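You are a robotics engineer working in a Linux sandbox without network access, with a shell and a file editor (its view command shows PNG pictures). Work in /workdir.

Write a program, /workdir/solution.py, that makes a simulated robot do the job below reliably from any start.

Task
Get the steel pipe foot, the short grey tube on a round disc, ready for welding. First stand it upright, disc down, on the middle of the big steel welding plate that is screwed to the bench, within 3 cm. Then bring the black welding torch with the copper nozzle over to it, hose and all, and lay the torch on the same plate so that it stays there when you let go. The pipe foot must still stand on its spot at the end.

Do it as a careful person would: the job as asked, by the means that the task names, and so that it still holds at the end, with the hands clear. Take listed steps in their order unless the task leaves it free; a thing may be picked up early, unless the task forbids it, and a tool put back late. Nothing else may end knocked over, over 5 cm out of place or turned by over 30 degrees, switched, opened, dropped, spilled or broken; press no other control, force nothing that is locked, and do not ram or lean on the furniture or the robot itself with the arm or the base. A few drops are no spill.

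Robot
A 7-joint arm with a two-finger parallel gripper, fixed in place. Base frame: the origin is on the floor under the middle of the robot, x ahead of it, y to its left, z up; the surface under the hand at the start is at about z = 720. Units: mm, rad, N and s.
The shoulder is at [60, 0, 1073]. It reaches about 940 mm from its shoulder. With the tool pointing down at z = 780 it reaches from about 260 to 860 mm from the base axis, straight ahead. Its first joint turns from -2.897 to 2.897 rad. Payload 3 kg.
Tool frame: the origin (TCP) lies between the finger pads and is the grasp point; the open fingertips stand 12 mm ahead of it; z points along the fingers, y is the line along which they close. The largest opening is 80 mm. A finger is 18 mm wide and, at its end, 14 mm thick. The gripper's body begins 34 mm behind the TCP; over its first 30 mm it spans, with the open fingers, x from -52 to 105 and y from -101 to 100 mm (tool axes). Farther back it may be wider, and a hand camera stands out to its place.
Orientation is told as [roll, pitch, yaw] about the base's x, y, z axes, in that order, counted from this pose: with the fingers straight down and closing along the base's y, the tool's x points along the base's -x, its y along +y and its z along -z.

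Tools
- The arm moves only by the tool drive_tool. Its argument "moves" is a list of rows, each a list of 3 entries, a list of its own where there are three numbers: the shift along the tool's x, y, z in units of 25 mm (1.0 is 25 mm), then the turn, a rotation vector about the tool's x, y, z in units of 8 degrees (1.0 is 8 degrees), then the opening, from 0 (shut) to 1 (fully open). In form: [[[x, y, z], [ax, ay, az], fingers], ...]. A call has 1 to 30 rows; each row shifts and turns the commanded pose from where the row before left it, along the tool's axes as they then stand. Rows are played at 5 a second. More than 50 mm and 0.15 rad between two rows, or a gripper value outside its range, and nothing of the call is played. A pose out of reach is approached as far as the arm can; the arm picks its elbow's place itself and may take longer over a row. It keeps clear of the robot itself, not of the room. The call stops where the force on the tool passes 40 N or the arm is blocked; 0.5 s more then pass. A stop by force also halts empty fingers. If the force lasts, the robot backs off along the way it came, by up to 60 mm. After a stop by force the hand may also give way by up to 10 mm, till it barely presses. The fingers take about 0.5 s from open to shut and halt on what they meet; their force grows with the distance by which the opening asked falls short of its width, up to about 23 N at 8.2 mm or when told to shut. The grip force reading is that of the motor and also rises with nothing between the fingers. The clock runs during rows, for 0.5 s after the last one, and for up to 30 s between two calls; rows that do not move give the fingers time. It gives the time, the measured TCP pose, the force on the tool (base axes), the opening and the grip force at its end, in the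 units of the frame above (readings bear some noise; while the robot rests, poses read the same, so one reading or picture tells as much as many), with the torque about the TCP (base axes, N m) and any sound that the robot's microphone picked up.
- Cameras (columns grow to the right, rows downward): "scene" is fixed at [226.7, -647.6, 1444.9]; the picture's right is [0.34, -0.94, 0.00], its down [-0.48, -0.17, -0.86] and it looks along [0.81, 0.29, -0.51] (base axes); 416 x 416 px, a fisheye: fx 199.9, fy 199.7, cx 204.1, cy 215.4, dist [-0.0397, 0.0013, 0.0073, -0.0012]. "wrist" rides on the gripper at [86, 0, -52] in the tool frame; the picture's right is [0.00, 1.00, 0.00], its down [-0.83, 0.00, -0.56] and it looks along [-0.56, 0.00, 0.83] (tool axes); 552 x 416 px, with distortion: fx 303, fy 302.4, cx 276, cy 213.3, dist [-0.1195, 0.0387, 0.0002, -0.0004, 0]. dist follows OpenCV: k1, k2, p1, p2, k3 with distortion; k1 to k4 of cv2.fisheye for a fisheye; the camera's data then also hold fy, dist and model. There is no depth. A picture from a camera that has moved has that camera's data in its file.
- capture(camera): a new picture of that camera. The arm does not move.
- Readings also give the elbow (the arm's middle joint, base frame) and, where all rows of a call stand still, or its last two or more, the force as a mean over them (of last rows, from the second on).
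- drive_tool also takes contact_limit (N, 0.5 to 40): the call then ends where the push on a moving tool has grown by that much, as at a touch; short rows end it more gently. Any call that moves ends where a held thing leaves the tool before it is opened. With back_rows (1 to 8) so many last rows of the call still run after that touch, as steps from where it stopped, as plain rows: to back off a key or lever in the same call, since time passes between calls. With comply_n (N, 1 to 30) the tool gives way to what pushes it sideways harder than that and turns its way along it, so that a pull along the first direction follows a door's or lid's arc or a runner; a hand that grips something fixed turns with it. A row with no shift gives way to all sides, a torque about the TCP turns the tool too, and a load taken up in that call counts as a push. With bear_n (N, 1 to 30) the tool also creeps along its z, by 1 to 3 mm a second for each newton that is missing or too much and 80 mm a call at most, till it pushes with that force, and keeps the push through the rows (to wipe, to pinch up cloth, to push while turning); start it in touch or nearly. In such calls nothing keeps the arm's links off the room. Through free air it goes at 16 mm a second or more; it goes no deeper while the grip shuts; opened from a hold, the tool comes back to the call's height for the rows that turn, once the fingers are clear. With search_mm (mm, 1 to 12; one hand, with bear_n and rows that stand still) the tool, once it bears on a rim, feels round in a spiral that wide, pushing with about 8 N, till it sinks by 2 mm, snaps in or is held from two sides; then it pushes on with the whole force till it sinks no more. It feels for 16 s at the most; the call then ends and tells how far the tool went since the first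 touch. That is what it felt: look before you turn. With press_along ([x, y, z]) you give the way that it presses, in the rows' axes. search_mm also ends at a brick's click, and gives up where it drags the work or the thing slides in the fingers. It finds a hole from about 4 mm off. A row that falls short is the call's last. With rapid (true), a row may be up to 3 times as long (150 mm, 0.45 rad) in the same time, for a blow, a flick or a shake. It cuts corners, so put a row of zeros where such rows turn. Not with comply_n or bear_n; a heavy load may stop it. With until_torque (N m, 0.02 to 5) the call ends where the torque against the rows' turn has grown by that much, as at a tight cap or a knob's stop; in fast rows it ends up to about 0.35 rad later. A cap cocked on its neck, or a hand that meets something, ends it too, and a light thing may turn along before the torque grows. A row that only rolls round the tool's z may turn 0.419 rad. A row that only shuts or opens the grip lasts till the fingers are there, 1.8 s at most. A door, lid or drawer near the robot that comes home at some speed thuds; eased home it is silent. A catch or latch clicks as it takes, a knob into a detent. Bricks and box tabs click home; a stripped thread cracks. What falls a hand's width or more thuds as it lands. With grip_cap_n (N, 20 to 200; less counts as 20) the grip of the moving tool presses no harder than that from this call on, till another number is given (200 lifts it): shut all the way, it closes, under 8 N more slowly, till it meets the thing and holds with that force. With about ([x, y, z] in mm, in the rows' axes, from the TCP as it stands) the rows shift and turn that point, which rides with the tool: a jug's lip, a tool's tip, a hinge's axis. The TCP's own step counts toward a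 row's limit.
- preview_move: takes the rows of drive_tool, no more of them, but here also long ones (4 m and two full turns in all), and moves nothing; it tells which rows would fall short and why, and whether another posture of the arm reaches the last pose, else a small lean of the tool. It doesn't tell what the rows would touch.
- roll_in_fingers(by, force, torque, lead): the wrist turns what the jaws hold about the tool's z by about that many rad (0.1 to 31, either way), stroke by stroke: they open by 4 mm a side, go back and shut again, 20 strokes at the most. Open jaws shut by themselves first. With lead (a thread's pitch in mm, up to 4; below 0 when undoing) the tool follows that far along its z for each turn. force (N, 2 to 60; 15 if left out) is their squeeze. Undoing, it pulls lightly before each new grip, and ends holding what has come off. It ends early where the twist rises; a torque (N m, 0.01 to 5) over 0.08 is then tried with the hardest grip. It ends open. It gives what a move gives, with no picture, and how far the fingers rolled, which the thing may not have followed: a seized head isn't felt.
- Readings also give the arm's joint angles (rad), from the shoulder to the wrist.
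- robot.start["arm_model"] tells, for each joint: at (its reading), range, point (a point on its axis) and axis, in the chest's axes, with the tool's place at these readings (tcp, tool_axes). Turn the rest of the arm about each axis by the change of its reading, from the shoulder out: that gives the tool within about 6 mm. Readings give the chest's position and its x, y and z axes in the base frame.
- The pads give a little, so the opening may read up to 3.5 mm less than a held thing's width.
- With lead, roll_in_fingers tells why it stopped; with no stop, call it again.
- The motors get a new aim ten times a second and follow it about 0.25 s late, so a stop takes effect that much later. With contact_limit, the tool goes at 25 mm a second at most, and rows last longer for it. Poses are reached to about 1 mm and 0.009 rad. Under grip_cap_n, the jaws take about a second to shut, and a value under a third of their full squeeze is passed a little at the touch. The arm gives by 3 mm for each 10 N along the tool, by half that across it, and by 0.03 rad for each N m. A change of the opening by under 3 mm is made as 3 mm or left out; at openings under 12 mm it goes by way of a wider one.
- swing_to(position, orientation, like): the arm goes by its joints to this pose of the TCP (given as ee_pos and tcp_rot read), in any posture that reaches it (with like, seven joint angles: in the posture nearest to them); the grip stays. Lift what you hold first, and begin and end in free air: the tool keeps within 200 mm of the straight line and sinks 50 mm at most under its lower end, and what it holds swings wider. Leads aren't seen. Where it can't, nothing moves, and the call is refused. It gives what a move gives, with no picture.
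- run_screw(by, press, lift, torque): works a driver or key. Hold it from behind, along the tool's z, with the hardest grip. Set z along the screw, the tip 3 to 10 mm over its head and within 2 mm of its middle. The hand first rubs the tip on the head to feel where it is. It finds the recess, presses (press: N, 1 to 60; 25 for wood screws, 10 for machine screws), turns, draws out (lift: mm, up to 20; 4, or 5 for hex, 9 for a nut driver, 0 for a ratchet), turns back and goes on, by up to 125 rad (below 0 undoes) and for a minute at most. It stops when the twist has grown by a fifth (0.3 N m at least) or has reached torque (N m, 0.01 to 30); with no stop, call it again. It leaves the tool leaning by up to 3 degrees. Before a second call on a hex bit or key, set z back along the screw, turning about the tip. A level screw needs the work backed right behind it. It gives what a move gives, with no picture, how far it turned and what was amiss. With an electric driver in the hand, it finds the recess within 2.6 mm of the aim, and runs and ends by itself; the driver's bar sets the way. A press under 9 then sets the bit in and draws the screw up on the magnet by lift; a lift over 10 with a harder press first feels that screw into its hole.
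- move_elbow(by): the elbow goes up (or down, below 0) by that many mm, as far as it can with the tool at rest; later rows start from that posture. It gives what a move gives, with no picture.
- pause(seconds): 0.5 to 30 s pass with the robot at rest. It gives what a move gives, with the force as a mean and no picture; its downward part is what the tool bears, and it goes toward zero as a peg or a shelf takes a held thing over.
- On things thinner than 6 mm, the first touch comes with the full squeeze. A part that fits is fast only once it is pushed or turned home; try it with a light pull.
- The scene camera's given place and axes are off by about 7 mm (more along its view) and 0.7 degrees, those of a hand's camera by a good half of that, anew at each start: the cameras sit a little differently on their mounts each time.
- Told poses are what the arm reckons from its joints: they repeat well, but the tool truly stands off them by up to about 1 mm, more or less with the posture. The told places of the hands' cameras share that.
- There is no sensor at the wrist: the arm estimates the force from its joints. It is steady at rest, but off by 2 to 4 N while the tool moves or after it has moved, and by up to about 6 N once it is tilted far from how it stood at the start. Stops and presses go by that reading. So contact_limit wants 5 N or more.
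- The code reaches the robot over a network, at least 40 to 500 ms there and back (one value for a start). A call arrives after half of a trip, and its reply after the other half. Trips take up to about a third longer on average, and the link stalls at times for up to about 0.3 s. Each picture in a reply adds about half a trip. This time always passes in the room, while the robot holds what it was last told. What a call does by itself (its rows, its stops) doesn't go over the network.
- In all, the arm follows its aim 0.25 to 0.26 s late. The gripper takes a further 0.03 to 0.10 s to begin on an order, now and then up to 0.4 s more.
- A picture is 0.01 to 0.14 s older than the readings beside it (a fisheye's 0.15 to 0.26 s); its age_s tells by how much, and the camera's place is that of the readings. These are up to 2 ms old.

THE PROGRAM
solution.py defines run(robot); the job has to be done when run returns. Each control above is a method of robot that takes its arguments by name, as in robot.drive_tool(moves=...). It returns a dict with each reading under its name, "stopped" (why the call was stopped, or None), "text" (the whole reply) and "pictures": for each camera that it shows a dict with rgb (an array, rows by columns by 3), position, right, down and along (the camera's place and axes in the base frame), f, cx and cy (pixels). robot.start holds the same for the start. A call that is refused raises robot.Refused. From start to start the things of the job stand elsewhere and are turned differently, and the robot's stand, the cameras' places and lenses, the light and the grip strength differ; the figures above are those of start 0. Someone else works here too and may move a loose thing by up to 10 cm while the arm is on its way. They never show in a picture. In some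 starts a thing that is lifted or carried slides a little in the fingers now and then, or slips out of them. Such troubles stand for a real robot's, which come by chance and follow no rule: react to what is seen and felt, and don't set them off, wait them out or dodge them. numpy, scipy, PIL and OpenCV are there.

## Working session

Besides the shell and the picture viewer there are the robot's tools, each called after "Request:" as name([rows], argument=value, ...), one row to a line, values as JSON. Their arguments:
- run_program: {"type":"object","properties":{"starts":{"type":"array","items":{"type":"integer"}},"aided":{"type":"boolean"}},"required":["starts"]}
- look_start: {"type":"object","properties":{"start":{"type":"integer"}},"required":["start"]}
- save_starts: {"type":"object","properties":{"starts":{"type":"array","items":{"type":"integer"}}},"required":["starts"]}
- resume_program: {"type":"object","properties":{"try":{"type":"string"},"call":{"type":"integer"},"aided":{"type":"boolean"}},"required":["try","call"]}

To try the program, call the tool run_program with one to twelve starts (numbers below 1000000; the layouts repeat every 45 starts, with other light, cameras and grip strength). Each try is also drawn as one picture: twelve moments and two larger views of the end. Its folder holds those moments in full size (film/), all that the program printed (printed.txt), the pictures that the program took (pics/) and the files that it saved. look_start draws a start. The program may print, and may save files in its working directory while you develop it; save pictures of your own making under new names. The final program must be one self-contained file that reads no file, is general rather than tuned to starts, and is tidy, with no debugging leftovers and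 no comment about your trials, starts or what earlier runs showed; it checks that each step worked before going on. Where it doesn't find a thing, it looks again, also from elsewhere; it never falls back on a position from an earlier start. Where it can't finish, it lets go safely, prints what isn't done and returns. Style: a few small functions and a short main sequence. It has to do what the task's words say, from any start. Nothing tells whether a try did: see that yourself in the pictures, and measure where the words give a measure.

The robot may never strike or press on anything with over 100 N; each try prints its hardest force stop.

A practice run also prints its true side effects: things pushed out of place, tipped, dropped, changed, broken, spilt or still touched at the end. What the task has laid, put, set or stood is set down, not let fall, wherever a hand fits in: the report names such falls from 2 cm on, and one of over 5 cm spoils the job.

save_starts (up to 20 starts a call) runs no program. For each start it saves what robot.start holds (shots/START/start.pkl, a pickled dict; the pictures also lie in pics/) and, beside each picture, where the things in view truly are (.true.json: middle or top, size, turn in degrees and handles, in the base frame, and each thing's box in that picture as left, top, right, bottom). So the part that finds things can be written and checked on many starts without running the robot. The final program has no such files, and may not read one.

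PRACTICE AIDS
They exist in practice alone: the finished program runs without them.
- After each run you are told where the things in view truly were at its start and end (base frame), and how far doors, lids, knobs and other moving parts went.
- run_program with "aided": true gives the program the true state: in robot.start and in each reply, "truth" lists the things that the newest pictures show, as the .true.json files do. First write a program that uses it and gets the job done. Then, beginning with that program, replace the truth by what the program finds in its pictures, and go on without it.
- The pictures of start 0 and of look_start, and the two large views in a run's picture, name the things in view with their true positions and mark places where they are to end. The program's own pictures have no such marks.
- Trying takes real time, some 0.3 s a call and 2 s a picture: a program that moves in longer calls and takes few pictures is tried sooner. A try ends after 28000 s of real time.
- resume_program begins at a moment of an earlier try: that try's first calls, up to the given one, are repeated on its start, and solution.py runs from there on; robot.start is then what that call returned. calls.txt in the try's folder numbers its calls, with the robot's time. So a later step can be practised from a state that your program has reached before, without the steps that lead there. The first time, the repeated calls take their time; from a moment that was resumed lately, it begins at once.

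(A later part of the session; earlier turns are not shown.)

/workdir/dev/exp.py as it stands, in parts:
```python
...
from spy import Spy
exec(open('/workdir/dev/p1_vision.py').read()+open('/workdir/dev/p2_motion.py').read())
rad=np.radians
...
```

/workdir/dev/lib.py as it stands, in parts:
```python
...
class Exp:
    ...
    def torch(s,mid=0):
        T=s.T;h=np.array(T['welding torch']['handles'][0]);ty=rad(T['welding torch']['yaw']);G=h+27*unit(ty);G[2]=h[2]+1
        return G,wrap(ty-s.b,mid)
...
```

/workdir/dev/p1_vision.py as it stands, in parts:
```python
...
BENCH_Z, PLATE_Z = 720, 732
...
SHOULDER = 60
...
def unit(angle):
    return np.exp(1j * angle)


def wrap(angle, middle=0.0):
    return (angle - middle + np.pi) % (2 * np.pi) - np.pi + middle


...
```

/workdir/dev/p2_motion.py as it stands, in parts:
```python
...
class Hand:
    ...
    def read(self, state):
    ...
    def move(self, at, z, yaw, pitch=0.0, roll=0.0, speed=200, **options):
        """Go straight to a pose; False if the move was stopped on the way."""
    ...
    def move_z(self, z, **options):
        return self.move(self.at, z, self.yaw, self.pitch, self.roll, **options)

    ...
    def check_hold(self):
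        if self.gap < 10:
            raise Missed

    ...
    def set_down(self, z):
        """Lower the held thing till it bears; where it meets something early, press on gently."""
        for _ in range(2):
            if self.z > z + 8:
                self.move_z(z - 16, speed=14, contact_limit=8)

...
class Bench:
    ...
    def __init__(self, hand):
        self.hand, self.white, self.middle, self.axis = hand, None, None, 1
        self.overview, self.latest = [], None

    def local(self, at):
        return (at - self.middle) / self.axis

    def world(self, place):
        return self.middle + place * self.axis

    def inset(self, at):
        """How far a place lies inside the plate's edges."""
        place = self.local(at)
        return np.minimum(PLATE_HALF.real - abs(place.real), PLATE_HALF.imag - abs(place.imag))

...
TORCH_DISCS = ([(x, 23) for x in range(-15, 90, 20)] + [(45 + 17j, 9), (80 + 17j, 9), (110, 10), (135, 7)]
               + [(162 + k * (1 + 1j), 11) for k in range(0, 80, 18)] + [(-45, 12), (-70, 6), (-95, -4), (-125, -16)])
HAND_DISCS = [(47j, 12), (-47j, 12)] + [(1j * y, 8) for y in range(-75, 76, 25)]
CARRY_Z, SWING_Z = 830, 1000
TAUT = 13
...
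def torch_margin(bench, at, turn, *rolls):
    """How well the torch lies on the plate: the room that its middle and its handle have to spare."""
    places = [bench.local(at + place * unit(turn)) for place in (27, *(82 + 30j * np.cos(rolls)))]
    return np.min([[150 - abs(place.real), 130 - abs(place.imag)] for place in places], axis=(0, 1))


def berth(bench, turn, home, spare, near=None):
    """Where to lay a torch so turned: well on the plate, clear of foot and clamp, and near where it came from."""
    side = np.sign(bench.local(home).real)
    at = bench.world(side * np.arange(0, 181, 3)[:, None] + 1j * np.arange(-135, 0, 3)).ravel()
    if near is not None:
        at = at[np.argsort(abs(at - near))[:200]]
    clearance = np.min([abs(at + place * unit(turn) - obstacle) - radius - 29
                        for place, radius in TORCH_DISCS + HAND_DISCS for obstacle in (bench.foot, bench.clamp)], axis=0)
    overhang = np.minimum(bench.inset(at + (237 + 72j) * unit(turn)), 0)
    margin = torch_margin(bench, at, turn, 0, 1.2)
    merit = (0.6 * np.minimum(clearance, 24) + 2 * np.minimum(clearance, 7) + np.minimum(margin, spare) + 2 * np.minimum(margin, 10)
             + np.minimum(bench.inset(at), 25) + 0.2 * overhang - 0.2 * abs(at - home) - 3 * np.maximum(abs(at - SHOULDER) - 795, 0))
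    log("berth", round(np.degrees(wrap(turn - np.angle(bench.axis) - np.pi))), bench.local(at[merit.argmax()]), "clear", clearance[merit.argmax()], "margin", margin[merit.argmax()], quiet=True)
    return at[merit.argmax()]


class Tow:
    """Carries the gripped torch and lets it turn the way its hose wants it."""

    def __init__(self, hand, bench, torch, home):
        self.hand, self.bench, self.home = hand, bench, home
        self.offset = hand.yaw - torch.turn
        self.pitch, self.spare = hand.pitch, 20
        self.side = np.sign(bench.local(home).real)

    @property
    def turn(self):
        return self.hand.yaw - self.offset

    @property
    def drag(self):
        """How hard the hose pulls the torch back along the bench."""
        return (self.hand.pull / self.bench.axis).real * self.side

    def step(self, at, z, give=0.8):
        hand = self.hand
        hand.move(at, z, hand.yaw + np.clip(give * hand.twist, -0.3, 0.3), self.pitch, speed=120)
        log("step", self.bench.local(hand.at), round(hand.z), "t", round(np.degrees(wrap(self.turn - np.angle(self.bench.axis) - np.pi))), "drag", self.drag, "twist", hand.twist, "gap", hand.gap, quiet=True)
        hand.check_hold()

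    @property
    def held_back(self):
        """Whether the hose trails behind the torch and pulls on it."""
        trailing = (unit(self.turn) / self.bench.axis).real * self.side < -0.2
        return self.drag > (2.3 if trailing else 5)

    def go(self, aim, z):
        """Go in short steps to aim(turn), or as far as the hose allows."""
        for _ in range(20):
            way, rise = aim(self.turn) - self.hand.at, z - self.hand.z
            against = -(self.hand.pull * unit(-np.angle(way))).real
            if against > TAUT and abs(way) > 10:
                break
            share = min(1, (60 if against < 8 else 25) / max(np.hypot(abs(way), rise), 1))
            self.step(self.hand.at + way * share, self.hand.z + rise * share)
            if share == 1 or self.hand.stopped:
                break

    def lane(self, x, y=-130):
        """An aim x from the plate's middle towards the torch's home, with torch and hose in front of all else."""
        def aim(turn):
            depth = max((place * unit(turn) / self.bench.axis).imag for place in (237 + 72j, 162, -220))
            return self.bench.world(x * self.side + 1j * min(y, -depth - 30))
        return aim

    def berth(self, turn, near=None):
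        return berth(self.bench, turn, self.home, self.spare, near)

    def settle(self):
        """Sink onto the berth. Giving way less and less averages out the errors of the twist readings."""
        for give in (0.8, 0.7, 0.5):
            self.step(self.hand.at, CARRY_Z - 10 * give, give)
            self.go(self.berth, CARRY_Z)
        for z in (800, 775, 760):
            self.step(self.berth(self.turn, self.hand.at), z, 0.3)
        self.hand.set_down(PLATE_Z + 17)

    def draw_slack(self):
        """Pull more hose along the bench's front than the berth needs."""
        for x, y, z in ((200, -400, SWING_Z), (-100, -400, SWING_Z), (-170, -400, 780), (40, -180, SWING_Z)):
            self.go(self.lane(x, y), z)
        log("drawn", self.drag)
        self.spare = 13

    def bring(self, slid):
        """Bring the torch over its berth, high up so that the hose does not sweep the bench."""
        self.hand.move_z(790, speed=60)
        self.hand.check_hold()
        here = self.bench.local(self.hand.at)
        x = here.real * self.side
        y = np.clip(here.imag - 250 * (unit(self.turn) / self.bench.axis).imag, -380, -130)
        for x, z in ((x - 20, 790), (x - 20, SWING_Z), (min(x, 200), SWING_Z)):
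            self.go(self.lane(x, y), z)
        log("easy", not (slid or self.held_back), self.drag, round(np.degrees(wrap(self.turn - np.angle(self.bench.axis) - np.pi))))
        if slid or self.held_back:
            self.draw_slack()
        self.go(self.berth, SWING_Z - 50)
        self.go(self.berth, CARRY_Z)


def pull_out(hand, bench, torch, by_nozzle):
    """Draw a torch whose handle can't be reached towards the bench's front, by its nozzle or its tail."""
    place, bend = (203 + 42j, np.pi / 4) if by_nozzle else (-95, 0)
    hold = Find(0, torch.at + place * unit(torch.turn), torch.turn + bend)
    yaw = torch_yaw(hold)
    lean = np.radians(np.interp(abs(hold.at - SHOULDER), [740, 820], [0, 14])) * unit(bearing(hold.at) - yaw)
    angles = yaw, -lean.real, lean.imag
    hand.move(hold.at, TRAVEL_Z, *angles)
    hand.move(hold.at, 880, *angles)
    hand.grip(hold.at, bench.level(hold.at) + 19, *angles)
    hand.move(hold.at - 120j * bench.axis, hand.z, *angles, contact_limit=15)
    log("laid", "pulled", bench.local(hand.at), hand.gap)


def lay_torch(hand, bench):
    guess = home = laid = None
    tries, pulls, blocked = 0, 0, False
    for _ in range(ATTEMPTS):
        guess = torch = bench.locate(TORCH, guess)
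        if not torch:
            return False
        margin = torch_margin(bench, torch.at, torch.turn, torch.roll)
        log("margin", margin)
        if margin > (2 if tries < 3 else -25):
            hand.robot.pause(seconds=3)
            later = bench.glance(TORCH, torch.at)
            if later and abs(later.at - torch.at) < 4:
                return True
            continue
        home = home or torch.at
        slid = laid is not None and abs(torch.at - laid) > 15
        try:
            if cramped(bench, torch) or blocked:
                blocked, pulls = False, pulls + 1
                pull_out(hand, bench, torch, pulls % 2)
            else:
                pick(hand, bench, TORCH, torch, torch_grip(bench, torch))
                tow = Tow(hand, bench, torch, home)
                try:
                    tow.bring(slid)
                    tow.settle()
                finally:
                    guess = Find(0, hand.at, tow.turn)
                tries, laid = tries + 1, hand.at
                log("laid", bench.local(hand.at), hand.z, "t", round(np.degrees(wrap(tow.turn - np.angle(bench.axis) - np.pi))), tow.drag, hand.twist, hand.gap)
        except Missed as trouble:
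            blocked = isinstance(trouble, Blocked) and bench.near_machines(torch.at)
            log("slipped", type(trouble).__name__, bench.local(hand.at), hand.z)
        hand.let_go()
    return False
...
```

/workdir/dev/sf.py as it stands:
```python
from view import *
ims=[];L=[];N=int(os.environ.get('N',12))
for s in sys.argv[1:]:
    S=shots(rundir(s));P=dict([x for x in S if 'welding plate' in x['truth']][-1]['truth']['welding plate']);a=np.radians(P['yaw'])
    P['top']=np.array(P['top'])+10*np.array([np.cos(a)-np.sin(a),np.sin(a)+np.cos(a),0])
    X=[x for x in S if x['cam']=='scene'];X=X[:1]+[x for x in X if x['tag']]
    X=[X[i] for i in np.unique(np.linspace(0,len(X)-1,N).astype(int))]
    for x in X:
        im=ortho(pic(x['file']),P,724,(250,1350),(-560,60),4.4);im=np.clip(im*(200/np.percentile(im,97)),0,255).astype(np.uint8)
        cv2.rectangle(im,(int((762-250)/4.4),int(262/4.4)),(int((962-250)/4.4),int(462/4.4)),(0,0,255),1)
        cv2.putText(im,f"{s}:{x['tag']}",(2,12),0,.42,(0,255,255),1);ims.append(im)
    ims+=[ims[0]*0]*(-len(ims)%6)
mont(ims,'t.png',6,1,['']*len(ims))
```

Request:
run_program(starts=[30,127,35,49,16,8,33,39], aided=true)

```text
start 30: the program ran to its end; ended at 147 s after 102 calls; force stops 0; side effects: none; picture: runs/041_start30/film.png
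truly, at the start (base frame, mm): steel pipe foot middle [385.0, 264.0, 747.0], turned -77.0 degrees; welding plate top [537.0, 594.0, 732.0], turned -45.0 degrees; welding torch middle [660.0, 192.0, 735.0], turned -99.0 degrees
truly, at the end (base frame, mm): steel pipe foot middle [541.0, 600.0, 759.0], turned -65.0 degrees; welding plate top [537.0, 594.0, 732.0], turned -45.0 degrees; welding torch middle [600.0, 531.0, 747.0], turned -86.0 degrees
truly, parts that move: torch trigger slides from 0 (shut) to 5 (open) mm: -0 at the start, -0 to -0 on the way, -0 at the end; drive wheel turns from 0 (shut) to 360 (open) degrees: 0 at the start, 0 to 0 on the way, 0 at the end; bench grinder start button slides from 0 (shut) to 5 (open) mm: -0 at the start, -0 to -0 on the way, -0 at the end; bench grinder stop button slides from 0 (shut) to 5 (open) mm: -0 at the start, -0 to -0 on the way, -0 at the end

start 127: the program ran to its end; ended at 167 s after 124 calls; force stops 0; side effects: none; picture: runs/041_start127/film.png
truly, at the start (base frame, mm): steel pipe foot middle [215.0, 430.0, 747.0], turned -66.0 degrees; welding plate top [431.0, 629.0, 732.0], turned -45.0 degrees; welding torch middle [487.0, 138.0, 735.0], turned -99.0 degrees
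truly, at the end (base frame, mm): steel pipe foot middle [439.0, 638.0, 759.0], turned -71.0 degrees; welding plate top [431.0, 629.0, 732.0], turned -45.0 degrees; welding torch middle [501.0, 574.0, 747.0], turned -88.0 degrees
truly, parts that move: drive wheel turns from 0 (shut) to 360 (open) degrees: 0 at the start, 0 to 0 on the way, 0 at the end; torch trigger slides from 0 (shut) to 5 (open) mm: -0 at the start, -0 to -0 on the way, -0 at the end; bench grinder start button slides from 0 (shut) to 5 (open) mm: -0 at the start, -0 to -0 on the way, -0 at the end; bench grinder stop button slides from 0 (shut) to 5 (open) mm: -0 at the start, -0 to -0 on the way, -0 at the end; bench scale tare button slides from 0 (shut) to 2 (open) mm: -0 at the start, -0 to -0 on the way, -0 at the end

start 35: the program ran to its end; ended at 138 s after 102 calls; force stops 0; side effects: none; picture: runs/041_start35/film.png
truly, at the start (base frame, mm): steel pipe foot middle [370.0, 308.0, 747.0], turned -19.0 degrees; welding plate top [466.0, 594.0, 732.0], turned -45.0 degrees; welding torch middle [699.0, 38.0, 735.0], turned -140.0 degrees
truly, at the end (base frame, mm): steel pipe foot middle [465.0, 602.0, 759.0], turned -10.0 degrees; welding plate top [466.0, 594.0, 732.0], turned -45.0 degrees; welding torch middle [505.0, 505.0, 747.0], turned -109.0 degrees
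truly, parts that move: torch trigger slides from 0 (shut) to 5 (open) mm: -0 at the start, -0 to -0 on the way, -0 at the end; drive wheel turns from 0 (shut) to 360 (open) degrees: 0 at the start, 0 to 0 on the way, 0 at the end; welder power switch turns from 0 (shut) to 90 (open) degrees: 90 at the start, 90 to 90 on the way, 90 at the end; current dial turns from -60 (shut) to 60 (open) degrees: 0 at the start, 0 to 0 on the way, 0 at the end; trigger mode switch turns from 0 (shut) to 90 (open) degrees: 0 at the start, 0 to 0 on the way, 0 at the end; bench grinder stop button slides from 0 (shut) to 5 (open) mm: -0 at the start, -0 to -0 on the way, -0 at the end; bench grinder start button slides from 0 (shut) to 5 (open) mm: -0 at the start, -0 to -0 on the way, -0 at the end; upper bench drawer slides from 0 (shut) to 360 (open) mm: 0 at the start, 0 to 0 on the way, 0 at the end

start 49: the program ran to its end; ended at 176 s after 115 calls; force stops 0; side effects: none; picture: runs/041_start49/film.png
truly, at the start (base frame, mm): steel pipe foot middle [532.0, 335.0, 747.0], turned -151.0 degrees; welding plate top [537.0, 665.0, 732.0], turned -45.0 degrees; welding torch middle [818.0, 199.0, 735.0], turned -158.0 degrees; torch trigger middle [802.0, 183.0, 735.0], slid to -0.0 (shut 0.0, open 5.0)
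truly, at the end (base frame, mm): steel pipe foot middle [540.0, 664.0, 759.0], turned -131.0 degrees; welding plate top [537.0, 665.0, 732.0], turned -45.0 degrees; welding torch middle [574.0, 563.0, 747.0], turned -106.0 degrees
truly, parts that move: torch trigger slides from 0 (shut) to 5 (open) mm: -0 at the start, -0 to -0 on the way, -0 at the end; drive wheel turns from 0 (shut) to 360 (open) degrees: 0 at the start, 0 to 0 on the way, 0 at the end; bench grinder start button slides from 0 (shut) to 5 (open) mm: -0 at the start, -0 to -0 on the way, -0 at the end; bench grinder stop button slides from 0 (shut) to 5 (open) mm: -0 at the start, -0 to -0 on the way, -0 at the end

start 16: the program ran to its end; ended at 282 s after 151 calls; force stops 0; side effects: none; picture: runs/041_start16/film.png
truly, at the start (base frame, mm): steel pipe foot middle [493.0, 354.0, 747.0], turned 33.0 degrees; welding plate top [537.0, 665.0, 732.0], turned -45.0 degrees; welding torch middle [702.0, 79.0, 735.0], turned 51.0 degrees
truly, at the end (base frame, mm): steel pipe foot middle [547.0, 664.0, 759.0], turned 48.0 degrees; welding plate top [537.0, 665.0, 732.0], turned -45.0 degrees; welding torch middle [554.0, 509.0, 747.0], turned -14.0 degrees
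truly, parts that move: drive wheel turns from 0 (shut) to 360 (open) degrees: 0 at the start, 0 to 0 on the way, 0 at the end; torch trigger slides from 0 (shut) to 5 (open) mm: -0 at the start, -0 to -0 on the way, -0 at the end; bench grinder start button slides from 0 (shut) to 5 (open) mm: -0 at the start, -0 to -0 on the way, -0 at the end; bench grinder stop button slides from 0 (shut) to 5 (open) mm: -0 at the start, -0 to -0 on the way, -0 at the end; upper bench drawer slides from 0 (shut) to 360 (open) mm: 0 at the start, 0 to 0 on the way, 0 at the end

start 8: the program ran to its end; ended at 217 s after 140 calls; force stops 0; side effects: none; picture: runs/041_start8/film.png
truly, at the start (base frame, mm): steel pipe foot middle [487.0, 304.0, 747.0], turned -25.0 degrees; welding plate top [466.0, 594.0, 732.0], turned -45.0 degrees; welding torch middle [774.0, 28.0, 735.0], turned 61.0 degrees; torch trigger middle [776.0, 50.0, 735.0], slid to -0.0 (shut 0.0, open 5.0)
truly, at the end (base frame, mm): steel pipe foot middle [480.0, 592.0, 759.0], turned -5.0 degrees; welding plate top [466.0, 594.0, 732.0], turned -45.0 degrees; welding torch middle [508.0, 430.0, 747.0], turned 6.0 degrees
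truly, parts that move: torch trigger slides from 0 (shut) to 5 (open) mm: -0 at the start, -0 to -0 on the way, -0 at the end; drive wheel turns from 0 (shut) to 360 (open) degrees: 0 at the start, 0 to 0 on the way, 0 at the end; bench grinder stop button slides from 0 (shut) to 5 (open) mm: -0 at the start, -0 to -0 on the way, -0 at the end; welder power switch turns from 0 (shut) to 90 (open) degrees: 90 at the start, 90 to 90 on the way, 90 at the end; bench grinder start button slides from 0 (shut) to 5 (open) mm: -0 at the start, -0 to -0 on the way, -0 at the end; spool lid turns from 0 (shut) to 100 (open) degrees: -0 at the start, -0 to -0 on the way, -0 at the end; upper bench drawer slides from 0 (shut) to 360 (open) mm: 0 at the start, 0 to 0 on the way, 0 at the end; current dial turns from -60 (shut) to 60 (open) degrees: 0 at the start, 0 to 0 on the way, 0 at the end

start 33: the program ran to its end; ended at 192 s after 125 calls; force stops 0; side effects: none; picture: runs/041_start33/film.png
truly, at the start (base frame, mm): steel pipe foot middle [373.0, 334.0, 747.0], turned 7.0 degrees; welding plate top [502.0, 629.0, 732.0], turned -45.0 degrees; welding torch middle [710.0, 24.0, 735.0], turned -37.0 degrees
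truly, at the end (base frame, mm): steel pipe foot middle [511.0, 631.0, 759.0], turned 22.0 degrees; welding plate top [502.0, 629.0, 732.0], turned -45.0 degrees; welding torch middle [490.0, 479.0, 747.0], turned -64.0 degrees
truly, parts that move: drive wheel turns from 0 (shut) to 360 (open) degrees: 0 at the start, 0 to 0 on the way, 0 at the end; bench grinder start button slides from 0 (shut) to 5 (open) mm: -0 at the start, -0 to -0 on the way, -0 at the end; current dial turns from -60 (shut) to 60 (open) degrees: 0 at the start, 0 to 0 on the way, 0 at the end; torch trigger slides from 0 (shut) to 5 (open) mm: -0 at the start, -0 to -0 on the way, -0 at the end; bench grinder stop button slides from 0 (shut) to 5 (open) mm: -0 at the start, -0 to -0 on the way, -0 at the end; spool lid turns from 0 (shut) to 100 (open) degrees: -0 at the start, -0 to -0 on the way, -0 at the end; bench scale tare button slides from 0 (shut) to 2 (open) mm: -0 at the start, -0 to -0 on the way, -0 at the end

start 39: the program ran to its end; ended at 170 s after 98 calls; force stops 0; side effects: none; picture: runs/041_start39/film.png
truly, at the start (base frame, mm): steel pipe foot middle [400.0, 419.0, 747.0], turned 11.0 degrees; welding plate top [502.0, 700.0, 732.0], turned -45.0 degrees; welding torch middle [728.0, 309.0, 735.0], turned -84.0 degrees; torch trigger middle [739.0, 290.0, 735.0], slid to -0.0 (shut 0.0, open 5.0)
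truly, at the end (base frame, mm): steel pipe foot middle [502.0, 703.0, 759.0], turned 18.0 degrees; welding plate top [502.0, 700.0, 732.0], turned -45.0 degrees; welding torch middle [565.0, 636.0, 747.0], turned -82.0 degrees
truly, parts that move: torch trigger slides from 0 (shut) to 5 (open) mm: -0 at the start, -0 to -0 on the way, -0 at the end; drive wheel turns from 0 (shut) to 360 (open) degrees: 0 at the start, 0 to 0 on the way, 0 at the end; welder power switch turns from 0 (shut) to 90 (open) degrees: 90 at the start, 90 to 90 on the way, 90 at the end; bench grinder start button slides from 0 (shut) to 5 (open) mm: -0 at the start, -0 to -0 on the way, -0 at the end; bench grinder stop button slides from 0 (shut) to 5 (open) mm: -0 at the start, -0 to -0 on the way, -0 at the end; current dial turns from -60 (shut) to 60 (open) degrees: 0 at the start, 0 to 0 on the way, 0 at the end; trigger mode switch turns from 0 (shut) to 90 (open) degrees: 0 at the start, 0 to 0 on the way, 0 at the end
```

```bash
cd /workdir/dev; ./res 30 127 35 49 16 8 33 39
```

```text
== 30: [grip (430,-251) z720 t-54];easy False 3.6 -15;drawn 2.6;laid (156,-42) 751 t -41 2.1 -0.13 34.0;margin 14.8;END [grip (156,-38) t-41 centre (79,-10)];rag (34,14) a22; el1160
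== 127: [grip (445,-362) z720 t-54];easy False 2.7 -22;drawn 2.1;laid (156,-27) 750 t -40 1.1 -0.02 33.8;margin 10.7;END [grip (154,-30) t-43 centre (78,1)];rag (24,6) a22; el1210
== 35: [grip (571,-318) z720 t-95];easy False 3.3 -35;drawn 4.2;laid (151,-105) 750 t -64 1.7 0.10 33.9;margin 16.8;END [grip (140,-101) t-64 centre (81,-45)];rag (3,16) a13; el1206
== 49: laid refused it found no way there; nothing moved [grip (516,-222) z720 t-113 centre (518,-141)];[grip (516,-222) z720 t-113];easy False 5.0 -46;drawn 2.5;laid (150,-108) 752 t -62 0.90 0.06 33.8;margin 14.4;END [grip (151,-108) t-61 centre (88,-56)];rag (142,-0) a-45; el1117
== 16: [grip (484,-236) z720 t96];easy False 3.9 52;drawn 2.9;laid (163,-45) 749 t 24 2.2 0.15 33.8;margin 0.48;easy False 2.8 26;drawn 1.5;laid (159,-36) 748 t 31 1.7 0.06 33.8;margin 12.2;END [grip (162,-43) t31 centre (112,-108)];rag (-4,7) a13; el1110
== 8: [grip (559,-128) z721 t106 tilt1];easy True 4.2 81;laid (148,-10) 766 t 48 1.2 0.22 34.3;[grip (405,-88) z754 t130 tilt34];easy False 4.2 90;drawn 3.0;laid (154,-15) 745 t 54 1.8 0.09 34.0;margin 9.9;END [grip (161,-19) t51 tilt2 centre (136,-96)];rag (-54,15) a-9; el1160
== 33: [grip (636,-251) z720 t8];slipped Missed (632,-252) 789 [grip (631,-255) z720 t9 centre (560,-296)];[grip (631,-255) z720 t9];slipped Missed (630,-257) 790 [grip (631,-255) z720 t8 centre (559,-295)];[grip (631,-255) z720 t8];easy False 3.6 0;drawn 1.3;laid (165,-121) 750 t -19 2.1 -0.01 33.8;margin 6.2;END [grip (170,-122) t-19 centre (88,-125)];rag (-38,-1) a0; el1168
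== 39: laid refused it found no way there; nothing moved [grip (504,-151) z720 t-39 centre (426,-127) foot (117,-281)];[grip (504,-151) z720 t-39];easy False 3.4 -4;drawn 3.0;laid (159,-27) 750 t -31 2.1 -0.08 33.9;margin 6.7;END [grip (159,-33) t-37 centre (80,-11)];rag (-40,3) a7; el1084
```

```bash
cd /workdir/dev; python3 sf.py 49 30; ./steps 49 1 60
```

```text
laid refused it found no way there; nothing moved ;(503,-288) 790 t -120 -0.06 0.19;(494,-348) 791 t -112 0.68 0.10;(491,-380) 789 t -108 0.92 0.21;(492,-381) 849 t -98 -0.52 0.01;(491,-380) 909 t -97 0.55 0.27;(491,-380) 969 t -85 0.66 -0.13;(491,-380) 1000 t -90 1.8 0.19;(431,-379) 1000 t -82 1.8 0.20;(371,-380) 1000 t -73 3.1 0.25;(312,-380) 1000 t -62 2.1 0.21;(252,-380) 1001 t -52 3.1 0.13;(200,-381) 999 t -46 5.0 0.13;easy False 5.0 -46;(200,-399) 1001 t -40 2.8 -0.03;(140,-400) 1000 t -41 2.8 0.08;(80,-400) 1000 t -38 4.3 0.10;(19,-401) 1000 t -33 6.0 0.07;(-40,-400) 1000 t -30 4.7 0.02;(-100,-400) 1000 t -29 4.0 0.02;(-100,-400) 1000 t -28 4.0 -0.04;(-118,-400) 943 t -30 3.5 0.10;(-136,-400) 885 t -26 3.4 0.05;(-154,-399) 829 t -24 4.8 -0.01;(-169,-400) 780 t -24 6.4 0.05;(-137,-366) 815 t -22 2.6 -0.25;(-104,-330) 850 t -33 3.4 -0.13;(-70,-294) 885 t -39 3.2 0.00;(-35,-259) 920 t -39 1.8 -0.15;(-3,-224) 955 t -45 1.2 -0.09;(30,-190) 991 t -50 2.8 -0.02;(41,-180) 1000 t -50 2.5 -0.07;(81,-140) 981 t -54 1.1 0.03;(126,-104) 962 t -53 0.66 -0.13;(152,-78) 950 t -58 1.7 0.03;(151,-85) 892 t -57 1.6 -0.02;(150,-90) 832 t -58 1.1 -0.06;(150,-93) 830 t -61 2.6 0.14;(150,-93) 822 t -54 3.4 -0.12;(154,-81) 830 t -60 1.3 -0.03;(153,-81) 823 t -61 3.2 0.09;(150,-102) 831 t -57 3.0 -0.07;(150,-102) 825 t -59 1.7 -0.04;(151,-96) 830 t -61 0.39 -0.07;(149,-101) 800 t -62 1.3 -0.04;(151,-105) 775 t -63 0.25 0.06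;(149,-108) 760 t -62 2.1 0.05;laid (150,-108) 752 t -62 0.90 0.06 33.8 ;
```

View /workdir/dev/t.png

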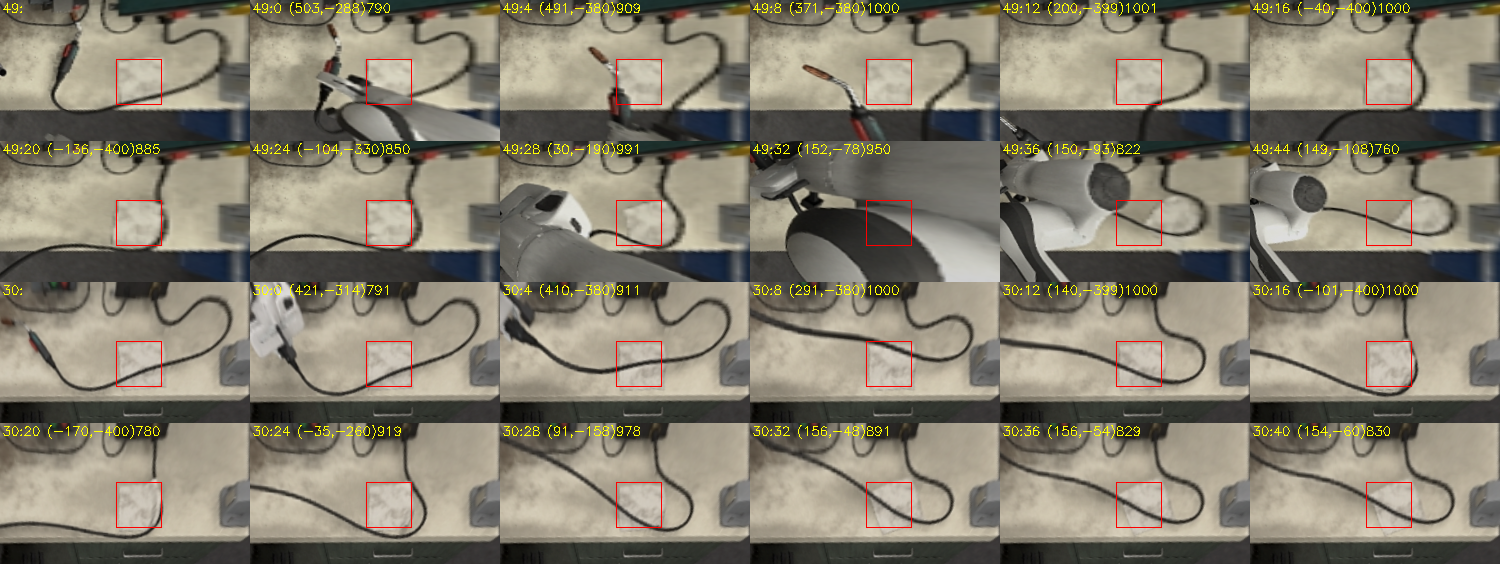

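```bash
cd /workdir/dev; python3 - <<'E'
s=open('p2_motion.py').read()
a=s.index("def berth(bench");b=s.index("def pull_out(")
s=s[:a]+'''class Tow:
    """Carries the gripped torch and lets it turn the way its hose wants it."""

    def __init__(self, hand, bench, torch, home):
        self.hand, self.bench, self.home = hand, bench, home
        self.offset = hand.yaw - torch.turn
        self.pitch, self.spare = hand.pitch, 20
        self.side = np.sign(bench.local(home).real)

    @property
    def turn(self):
        return self.hand.yaw - self.offset

    def homeward(self, vector):
        """A vector counted with x towards the torch's home and y towards the bench's back."""
        vector = vector / self.bench.axis
        return self.side * vector.real + 1j * vector.imag

    def held_back(self):
        """Whether the hose pulls hard, or pulls and has no bend towards the front to give way with."""
        trailing = -0.55 < np.angle(self.homeward(-unit(self.turn))) < 1.7
        return self.homeward(self.hand.pull).real > (2.3 if trailing else 7)

    def step(self, at, z, give=0.8):
        hand = self.hand
        hand.move(at, z, hand.yaw + np.clip(give * hand.twist, -0.3, 0.3), self.pitch, speed=120)
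        log("step", self.bench.local(hand.at), round(hand.z), "t", round(np.degrees(wrap(self.turn - np.angle(self.bench.axis) - np.pi))), "drag", self.homeward(hand.pull).real, "twist", hand.twist, "gap", hand.gap, quiet=True)
        hand.check_hold()

    def go(self, aim, z):
        """Go in short steps to aim(), or as far as the hose allows."""
        for _ in range(20):
            way, rise = aim() - self.hand.at, z - self.hand.z
            against = -(self.hand.pull * unit(-np.angle(way))).real
            if against > TAUT and abs(way) > 10:
                break
            share = min(1, (60 if against < 8 else 25) / max(np.hypot(abs(way), rise), 1))
            self.step(self.hand.at + way * share, self.hand.z + rise * share)
            if share == 1 or self.hand.stopped:
                break

    def lane(self, x, y):
        """An aim x from the plate's middle towards the torch's home, with torch and hose in front of all else."""
        def aim():
            depth = max(self.homeward(place * unit(self.turn)).imag for place in (NOZZLE_TIP, 162, -220))
            return self.bench.world(x * self.side + 1j * min(y, -depth - 30))
        return aim

    def berth(self, nearby=False):
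        """Where to lay the torch as it is turned now: well on the plate, clear of foot and clamp, towards home."""
        bench, along = self.bench, unit(self.turn)
        at = bench.world(self.side * np.arange(0, 181, 3)[:, None] + 1j * np.arange(-135, 0, 3)).ravel()
        if nearby:
            at = at[np.argsort(abs(at - self.hand.at))[:200]]
        clearance = np.min([abs(at + place * along - obstacle) - radius - 29
                            for place, radius in TORCH_DISCS + HAND_DISCS for obstacle in (bench.foot, bench.clamp)], axis=0)
        margin = torch_margin(bench, at, self.turn, 0, 1.2)
        merit = (0.6 * np.minimum(clearance, 24) + 2 * np.minimum(clearance, 7)
                 + np.minimum(margin, self.spare) + 2 * np.minimum(margin, 10)
                 + np.minimum(bench.inset(at), 25) + 0.2 * np.minimum(bench.inset(at + NOZZLE_TIP * along), 0)
                 - 0.2 * abs(at - self.home) - 3 * np.maximum(abs(at - SHOULDER) - 795, 0)
                 - 100 * sum(abs(at - snag) < 30 for snag in bench.snags))
        return at[merit.argmax()]

    def draw_slack(self):
        """Pull more hose along the bench's front than the berth needs."""
        for x, y, z in ((200, -400, SWING_Z), (-100, -400, SWING_Z), (-170, -400, 780), (40, -180, SWING_Z)):
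            self.go(self.lane(x, y), z)
        self.spare = 13

    def bring(self, slid):
        """Bring the torch over its berth, high up so that the hose does not sweep the bench."""
        self.hand.move_z(790, speed=60)
        self.hand.check_hold()
        x = self.homeward(self.hand.at - self.bench.middle).real
        y = np.clip(self.bench.local(self.hand.at - 250 * unit(self.turn)).imag, -380, -130)
        for x, z in ((x - 20, 790), (x - 20, SWING_Z), (min(x, 200), SWING_Z)):
            self.go(self.lane(x, y), z)
        log("easy", not (slid or self.held_back()), self.homeward(self.hand.pull).real, round(np.degrees(wrap(self.turn - np.angle(self.bench.axis) - np.pi))))
        if slid or self.held_back():
            self.draw_slack()
        self.go(self.berth, SWING_Z - 50)
        self.go(self.berth, CARRY_Z)

    def settle(self):
        """Sink onto the berth; False if the torch stops above the plate because its hose has landed on something."""
        for give in (0.8, 0.7, 0.5):  # giving way less and less averages out the errors of the twist readings
            self.step(self.hand.at, CARRY_Z - 10 * give, give)
            self.go(self.berth, CARRY_Z)
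        for z in (800, 775, 760):
            self.step(self.berth(nearby=True), z, 0.3)
        self.hand.set_down(PLATE_Z + 17)
        log("laid", self.bench.local(self.hand.at), self.hand.z, "t", round(np.degrees(wrap(self.turn - np.angle(self.bench.axis) - np.pi))), self.homeward(self.hand.pull).real, self.hand.twist, self.hand.gap)
        return self.hand.z < PLATE_Z + 26

    def lay(self, slid):
        self.bring(slid)
        for _ in range(3):
            if self.settle():
                break
            self.bench.snags.append(self.hand.at)


'''+s[b:]
s=s.replace("CARRY_Z, SWING_Z = 830, 1000","NOZZLE_TIP = 237 + 72j\nCARRY_Z, SWING_Z = 830, 1000")
s=s.replace("self.overview, self.latest = [], None","self.overview, self.latest, self.snags = [], None, []")
s=s.replace("""                    tow.bring(slid)
                    tow.settle()
""","""                    tow.lay(slid)
""")
import re
s=re.sub(r'                log\("laid", bench.local\(hand.at\), hand.z.*\n','',s)
s=s.replace("if margin > (2 if tries < 3 else -25):","if margin > np.clip(12 - 10 * tries, -25, 2):")
open('p2_motion.py','w').write(s)
E
cat > variant.py <<'E'
def apply(G,start): pass
E
./build; grep -n "tow.drag\|self.drag" p2_motion.py; sed -i 's/RESULT cover 0.\[01\]/RESULT cover 0.[01]\\|laid refused/' res
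```

```text
(no output)
```

Request:
run_program(starts=[49,152,28,34,21,3,27,42,24,41], aided=true)

```text
start 49: the program ran to its end; ended at 139 s after 79 calls; force stops 0; side effects: none; picture: runs/042_start49/film.png
truly, at the start (base frame, mm): steel pipe foot middle [532.0, 335.0, 747.0], turned -151.0 degrees; welding plate top [537.0, 665.0, 732.0], turned -45.0 degrees; welding torch middle [818.0, 199.0, 735.0], turned -158.0 degrees; torch trigger middle [802.0, 183.0, 735.0], slid to -0.0 (shut 0.0, open 5.0)
truly, at the end (base frame, mm): steel pipe foot middle [542.0, 663.0, 759.0], turned -132.0 degrees; welding plate top [537.0, 665.0, 732.0], turned -45.0 degrees; welding torch middle [579.0, 573.0, 747.0], turned -106.0 degrees
truly, parts that move: torch trigger slides from 0 (shut) to 5 (open) mm: -0 at the start, -0 to -0 on the way, -0 at the end; drive wheel turns from 0 (shut) to 360 (open) degrees: 0 at the start, 0 to 0 on the way, 0 at the end; bench grinder start button slides from 0 (shut) to 5 (open) mm: -0 at the start, -0 to -0 on the way, -0 at the end; bench grinder stop button slides from 0 (shut) to 5 (open) mm: -0 at the start, -0 to -0 on the way, -0 at the end

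start 152: the program ran to its end; ended at 1025 s after 747 calls; force stops 1, the hardest at 55 N; side effects: none; picture: runs/042_start152/film.png
truly, at the start (base frame, mm): steel pipe foot middle [268.0, 302.0, 747.0], turned 34.0 degrees; welding plate top [466.0, 594.0, 732.0], turned -45.0 degrees; welding torch middle [647.0, 237.0, 735.0], turned 112.0 degrees
truly, at the end (base frame, mm): steel pipe foot middle [601.0, 516.0, 759.0], turned 93.0 degrees; welding plate top [466.0, 594.0, 732.0], turned -45.0 degrees; welding torch middle [563.0, 391.0, 745.0], turned 43.0 degrees
truly, parts that move: torch trigger slides from 0 (shut) to 5 (open) mm: -0 at the start, -0 to -0 on the way, -0 at the end; drive wheel turns from 0 (shut) to 360 (open) degrees: 0 at the start, 0 to 0 on the way, 0 at the end; bench grinder start button slides from 0 (shut) to 5 (open) mm: -0 at the start, -0 to -0 on the way, -0 at the end; bench grinder stop button slides from 0 (shut) to 5 (open) mm: -0 at the start, -0 to -0 on the way, -0 at the end
Not done: the torch does not lie on the plate.

start 28: the program ran to its end; ended at 117 s after 71 calls; force stops 0; side effects: none; picture: runs/042_start28/film.png
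truly, at the start (base frame, mm): steel pipe foot middle [261.0, 405.0, 747.0], turned 31.0 degrees; welding plate top [466.0, 665.0, 732.0], turned -45.0 degrees; welding torch middle [704.0, 230.0, 735.0], turned 109.0 degrees; torch trigger middle [689.0, 247.0, 735.0], slid to -0.0 (shut 0.0, open 5.0); earth magnet middle [653.0, 617.0, 755.0], turned -70.0 degrees; drive wheel middle [824.0, 449.0, 850.0], turned to 0.0 degrees (shut 0.0, open 360.0)
truly, at the end (base frame, mm): steel pipe foot middle [477.0, 662.0, 759.0], turned 27.0 degrees; welding plate top [466.0, 665.0, 732.0], turned -45.0 degrees; welding torch middle [509.0, 483.0, 742.0], turned 43.0 degrees
truly, parts that move: torch trigger slides from 0 (shut) to 5 (open) mm: -0 at the start, -0 to -0 on the way, -0 at the end; drive wheel turns from 0 (shut) to 360 (open) degrees: 0 at the start, 0 to 0 on the way, 0 at the end; bench grinder start button slides from 0 (shut) to 5 (open) mm: -0 at the start, -0 to -0 on the way, -0 at the end; bench grinder stop button slides from 0 (shut) to 5 (open) mm: -0 at the start, -0 to -0 on the way, -0 at the end

start 34: the program ran to its end; ended at 139 s after 80 calls; force stops 0; side effects: none; picture: runs/042_start34/film.png
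truly, at the start (base frame, mm): steel pipe foot middle [484.0, 380.0, 747.0], turned 56.0 degrees; welding plate top [467.0, 665.0, 732.0], turned -45.0 degrees; welding torch middle [616.0, 159.0, 735.0], turned 65.0 degrees
truly, at the end (base frame, mm): steel pipe foot middle [471.0, 666.0, 759.0], turned 73.0 degrees; welding plate top [467.0, 665.0, 732.0], turned -45.0 degrees; welding torch middle [499.0, 495.0, 744.0], turned 19.0 degrees
truly, parts that move: drive wheel turns from 0 (shut) to 360 (open) degrees: 0 at the start, 0 to 0 on the way, 0 at the end; torch trigger slides from 0 (shut) to 5 (open) mm: -0 at the start, -0 to -0 on the way, -0 at the end; bench grinder start button slides from 0 (shut) to 5 (open) mm: -0 at the start, -0 to -0 on the way, -0 at the end; bench grinder stop button slides from 0 (shut) to 5 (open) mm: -0 at the start, -0 to -0 on the way, -0 at the end

start 21: the program ran to its end; ended at 212 s after 124 calls; force stops 0; side effects: none; picture: runs/042_start21/film.png
truly, at the start (base frame, mm): steel pipe foot middle [308.0, 247.0, 747.0], turned -119.0 degrees; welding plate top [467.0, 594.0, 732.0], turned -45.0 degrees; welding torch middle [745.0, 227.0, 744.0], turned -30.0 degrees
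truly, at the end (base frame, mm): steel pipe foot middle [470.0, 592.0, 759.0], turned -118.0 degrees; welding plate top [467.0, 594.0, 732.0], turned -45.0 degrees; welding torch middle [477.0, 448.0, 747.0], turned -21.0 degrees
truly, parts that move: drive wheel turns from 0 (shut) to 360 (open) degrees: 0 at the start, 0 to 0 on the way, 0 at the end; welder power switch turns from 0 (shut) to 90 (open) degrees: 90 at the start, 90 to 90 on the way, 90 at the end; current dial turns from -60 (shut) to 60 (open) degrees: 0 at the start, 0 to 0 on the way, 0 at the end; torch trigger slides from 0 (shut) to 5 (open) mm: -0 at the start, -0 to -0 on the way, -0 at the end; bench grinder start button slides from 0 (shut) to 5 (open) mm: -0 at the start, -0 to -0 on the way, -0 at the end; bench grinder stop button slides from 0 (shut) to 5 (open) mm: -0 at the start, -0 to -0 on the way, -0 at the end; trigger mode switch turns from 0 (shut) to 90 (open) degrees: 0 at the start, 0 to 0 on the way, 0 at the end; spool lid turns from 0 (shut) to 100 (open) degrees: -0 at the start, -0 to -0 on the way, -0 at the end

start 3: the program ran to its end; ended at 116 s after 70 calls; force stops 0; side effects: none; picture: runs/042_start3/film.png
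truly, at the start (base frame, mm): steel pipe foot middle [382.0, 307.0, 747.0], turned -110.0 degrees; welding plate top [502.0, 629.0, 732.0], turned -45.0 degrees; welding torch middle [737.0, 286.0, 735.0], turned 136.0 degrees
truly, at the end (base frame, mm): steel pipe foot middle [508.0, 633.0, 759.0], turned -99.0 degrees; welding plate top [502.0, 629.0, 732.0], turned -45.0 degrees; welding torch middle [541.0, 482.0, 746.0], turned 66.0 degrees
truly, parts that move: torch trigger slides from 0 (shut) to 5 (open) mm: -0 at the start, -0 to -0 on the way, -0 at the end; drive wheel turns from 0 (shut) to 360 (open) degrees: 0 at the start, 0 to 0 on the way, 0 at the end; bench grinder start button slides from 0 (shut) to 5 (open) mm: -0 at the start, -0 to -0 on the way, -0 at the end; bench grinder stop button slides from 0 (shut) to 5 (open) mm: -0 at the start, -0 to -0 on the way, -0 at the end

start 27: the program ran to its end; ended at 166 s after 102 calls; force stops 0; side effects: none; picture: runs/042_start27/film.png
truly, at the start (base frame, mm): steel pipe foot middle [410.0, 215.0, 747.0], turned -61.0 degrees; welding plate top [502.0, 629.0, 732.0], turned -45.0 degrees; welding torch middle [770.0, 31.0, 735.0], turned 34.0 degrees; earth magnet middle [689.0, 581.0, 755.0], turned -70.0 degrees
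truly, at the end (base frame, mm): steel pipe foot middle [508.0, 631.0, 759.0], turned -31.0 degrees; welding plate top [502.0, 629.0, 732.0], turned -45.0 degrees; welding torch middle [551.0, 502.0, 747.0], turned 156.0 degrees
truly, parts that move: torch trigger slides from 0 (shut) to 5 (open) mm: -0 at the start, -0 to -0 on the way, -0 at the end; drive wheel turns from 0 (shut) to 360 (open) degrees: 0 at the start, 0 to 0 on the way, 0 at the end; bench grinder start button slides from 0 (shut) to 5 (open) mm: -0 at the start, -0 to -0 on the way, -0 at the end; bench grinder stop button slides from 0 (shut) to 5 (open) mm: -0 at the start, -0 to -0 on the way, -0 at the end; upper bench drawer slides from 0 (shut) to 360 (open) mm: 0 at the start, 0 to 0 on the way, 0 at the end; lower bench drawer slides from 0 (shut) to 360 (open) mm: 0 at the start, 0 to 0 on the way, 0 at the end

start 42: the program ran to its end; ended at 202 s after 120 calls; force stops 0; side effects: none; picture: runs/042_start42/film.png
truly, at the start (base frame, mm): steel pipe foot middle [455.0, 262.0, 747.0], turned -39.0 degrees; welding plate top [650.0, 340.0, 732.0], turned -90.0 degrees; welding torch middle [546.0, -304.0, 735.0], turned -25.0 degrees; pliers middle [652.0, 577.0, 728.0], turned 5.0 degrees
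truly, at the end (base frame, mm): steel pipe foot middle [657.0, 339.0, 759.0], turned -77.0 degrees; welding torch middle [687.0, 195.0, 781.0], turned 120.0 degrees
truly, parts that move: drive wheel turns from 0 (shut) to 360 (open) degrees: 0 at the start, 0 to 0 on the way, 0 at the end; torch trigger slides from 0 (shut) to 5 (open) mm: -0 at the start, -0 to -0 on the way, -0 at the end; welder power switch turns from 0 (shut) to 90 (open) degrees: 90 at the start, 90 to 90 on the way, 90 at the end; bench grinder stop button slides from 0 (shut) to 5 (open) mm: -0 at the start, -0 to -0 on the way, -0 at the end; bench grinder start button slides from 0 (shut) to 5 (open) mm: -0 at the start, -0 to -0 on the way, -0 at the end; spool lid turns from 0 (shut) to 100 (open) degrees: -0 at the start, -0 to -0 on the way, -0 at the end; trigger mode switch turns from 0 (shut) to 90 (open) degrees: 0 at the start, 0 to 0 on the way, 0 at the end; upper bench drawer slides from 0 (shut) to 360 (open) mm: 0 at the start, 0 to 0 on the way, 0 at the end

start 24: the program ran to its end; ended at 117 s after 74 calls; force stops 0; side effects: none; picture: runs/042_start24/film.png
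truly, at the start (base frame, mm): steel pipe foot middle [459.0, 289.0, 747.0], turned -101.0 degrees; welding plate top [537.0, 594.0, 732.0], turned -45.0 degrees; welding torch middle [726.0, 111.0, 735.0], turned -159.0 degrees
truly, at the end (base frame, mm): steel pipe foot middle [548.0, 593.0, 759.0], turned -86.0 degrees; welding plate top [537.0, 594.0, 732.0], turned -45.0 degrees; welding torch middle [577.0, 493.0, 745.0], turned -125.0 degrees
truly, parts that move: torch trigger slides from 0 (shut) to 5 (open) mm: -0 at the start, -0 to -0 on the way, -0 at the end; drive wheel turns from 0 (shut) to 360 (open) degrees: 0 at the start, 0 to 0 on the way, 0 at the end; bench grinder stop button slides from 0 (shut) to 5 (open) mm: -0 at the start, -0 to -0 on the way, -0 at the end; bench grinder start button slides from 0 (shut) to 5 (open) mm: -0 at the start, -0 to -0 on the way, -0 at the end

start 41: the program ran to its end; ended at 196 s after 123 calls; force stops 0; side effects: none; picture: runs/042_start41/film.png
truly, at the start (base frame, mm): steel pipe foot middle [414.0, 361.0, 747.0], turned -136.0 degrees; welding plate top [537.0, 665.0, 732.0], turned -45.0 degrees; welding torch middle [715.0, 261.0, 735.0], turned -2.0 degrees
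truly, at the end (base frame, mm): steel pipe foot middle [546.0, 665.0, 759.0], turned -126.0 degrees; welding plate top [537.0, 665.0, 732.0], turned -45.0 degrees; welding torch middle [538.0, 514.0, 747.0], turned -15.0 degrees
truly, parts that move: torch trigger slides from 0 (shut) to 5 (open) mm: -0 at the start, -0 to -0 on the way, -0 at the end; drive wheel turns from 0 (shut) to 360 (open) degrees: 0 at the start, 0 to 0 on the way, 0 at the end; welder power switch turns from 0 (shut) to 90 (open) degrees: 90 at the start, 90 to 90 on the way, 90 at the end; bench grinder start button slides from 0 (shut) to 5 (open) mm: -0 at the start, -0 to -0 on the way, -0 at the end; bench grinder stop button slides from 0 (shut) to 5 (open) mm: -0 at the start, -0 to -0 on the way, -0 at the end; current dial turns from -60 (shut) to 60 (open) degrees: 0 at the start, 0 to 0 on the way, 0 at the end
```

```bash
cd /workdir/dev; N=34 ./res 49 152 28 34 21 3 27 42 24 41
```

```text
== 49: [grip (516,-222) z720 t-113];easy True 2.5 -54;laid (145,-96) 750 t -60 0.23 -0.02 33.8;margin 17.0;END [grip (147,-97) t-61 centre (85,-45)];rag (10,-14) a-1; el1120
== 152: [grip (289,-132) z722 t157 tilt2];easy True 3.5 104;laid (138,-37) 761 t 71 2.3 0.06 33.8;laid (101,-27) 759 t 53 1.9 0.35 33.8;laid (72,-2) 766 t 58 3.4 0.10 33.8;[grip (236,-47) z727 t119 tilt6];easy False 2.0 97;laid (141,-4) 771 t 68 0.81 -0.07 33.8;laid (109,-57) 764 t 84 3.0 -0.07 33.8;laid (39,2) 777 t 50 5.4 -0.05 33.8;[grip (249,-50) z727 t126 tilt6];easy False 2.8 106;laid (145,-65) 766 t 87 2.2 -0.15 33.8;laid (68,-33) 764 t 58 1.3 0.06 33.8;laid (169,-38) 768 t 88 1.6 0.02 33.8;margin -48.3 [grip (174,-39) z739 t89 tilt13 centre (201,-115)];easy True 0.57 85;laid (172,-6) 747 t 84 0.49 0.26 35.4;margin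 -45.8 [grip (177,-8) z739 t85 tilt14 centre (199,-86)];easy True 1.1 82;laid (171,-5) 751 t 84 1.3 0.22 35.4;margin -46.2 [grip (175,-8) z739 t85 tilt14 centre (199,-86)];easy True -0.64 79;laid (171,-6) 750 t 85 0.21 0.03 35.0;margin -46.1 [grip (174,-8) z739 t87 tilt14 centre (199,-86)];easy True -0.46 77;laid (172,-6) 748 t 82 0.32 0.19 33.8;margin -39.3 [grip (175,-7) z739 t82 tilt13 centre (193,-86)];easy True -1.1 78;laid (171,-6) 749 t 86 1.3 0.12 34.7;margin -49.7 [grip (177,-7) z739 t87 tilt14 centre (201,-84)];easy True 0.18 74;laid (171,-6) 749 t 82 1.2 0.21 34.0;margin -47.4 [grip (179,-6) z740 t84 tilt12 centre (200,-84)]; el1129
== 28: [grip (384,-143) z720 t154];easy True 2.9 135;laid (112,-30) 750 t 88 0.95 -0.09 34.0;margin 3.9;END [grip (124,-31) z737 t88 tilt21 centre (149,-108)];rag (5,-6) a4; el1163
== 34: [grip (399,-201) z720 t110];easy True 1.4 85;laid (142,-23) 754 t 63 0.60 -0.14 33.8;margin 18.2;END [grip (140,-27) z738 t64 tilt16 centre (133,-108)];rag (-54,30) a-13; el1160
== 21: [grip (511,-24) z726 t15 tilt3];cover 0.45;laid pulled (338,-244) 0.00 [grip (518,-34) z726 t21 tilt4 centre (457,-88)];[grip (518,-34) z726 t21 tilt4];cover 0.28;easy False 2.5 17;laid (159,-42) 751 t 24 0.78 0.05 33.9;margin 12.7;END [grip (157,-48) t24 centre (100,-106)];rag (-48,14) a-10; el1133
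== 3: [grip (323,-117) z720 t-179];easy True 3.0 168;laid (63,-25) 750 t 117 2.3 -0.23 33.9;margin 26.5;END [grip (67,-26) t111 tilt4 centre (122,-86)];rag (5,11) a4; el1136
== 27: [grip (588,-163) z720 t79];easy True 0.49 124;laid (57,-120) 752 t -159 1.4 -0.04 33.8;margin 19.4;END [grip (54,-120) t-159 centre (114,-65)];rag (-0,1) a4; el1146
== 42: [grip (639,-33) z720 t65];easy True 3.6 146;laid (61,-120) 758 t -156 0.90 -0.04 33.9;laid (61,-28) 758 t -153 3.1 -0.11 33.9;margin 10.4;END [grip (76,-22) z739 t-150 tilt66 centre (135,27)];rag (-10,7) a4; el1234
== 24: [grip (462,-300) z720 t-114];easy True -0.11 -65;laid (130,-122) 749 t -79 -0.32 -0.07 33.9;margin 24.7;END [grip (132,-123) z734 t-80 tilt9 centre (90,-53)];rag (1,5) a3; el1176
== 41: [grip (438,-97) z721 t43 tilt1];slipped Missed (426,-182) 850 [grip (425,-172) z720 t49 centre (397,-249)];[grip (425,-172) z720 t49];easy False 10.0 30;laid (153,-37) 773 t 27 -4.6 0.34 33.9;laid (121,-30) 767 t 25 -1.0 0.44 33.9;laid (133,-59) 752 t 26 1.7 0.20 33.9;margin 14.1;END [grip (149,-52) t30 centre (97,-116)];rag (-1,2) a4; el1105
```

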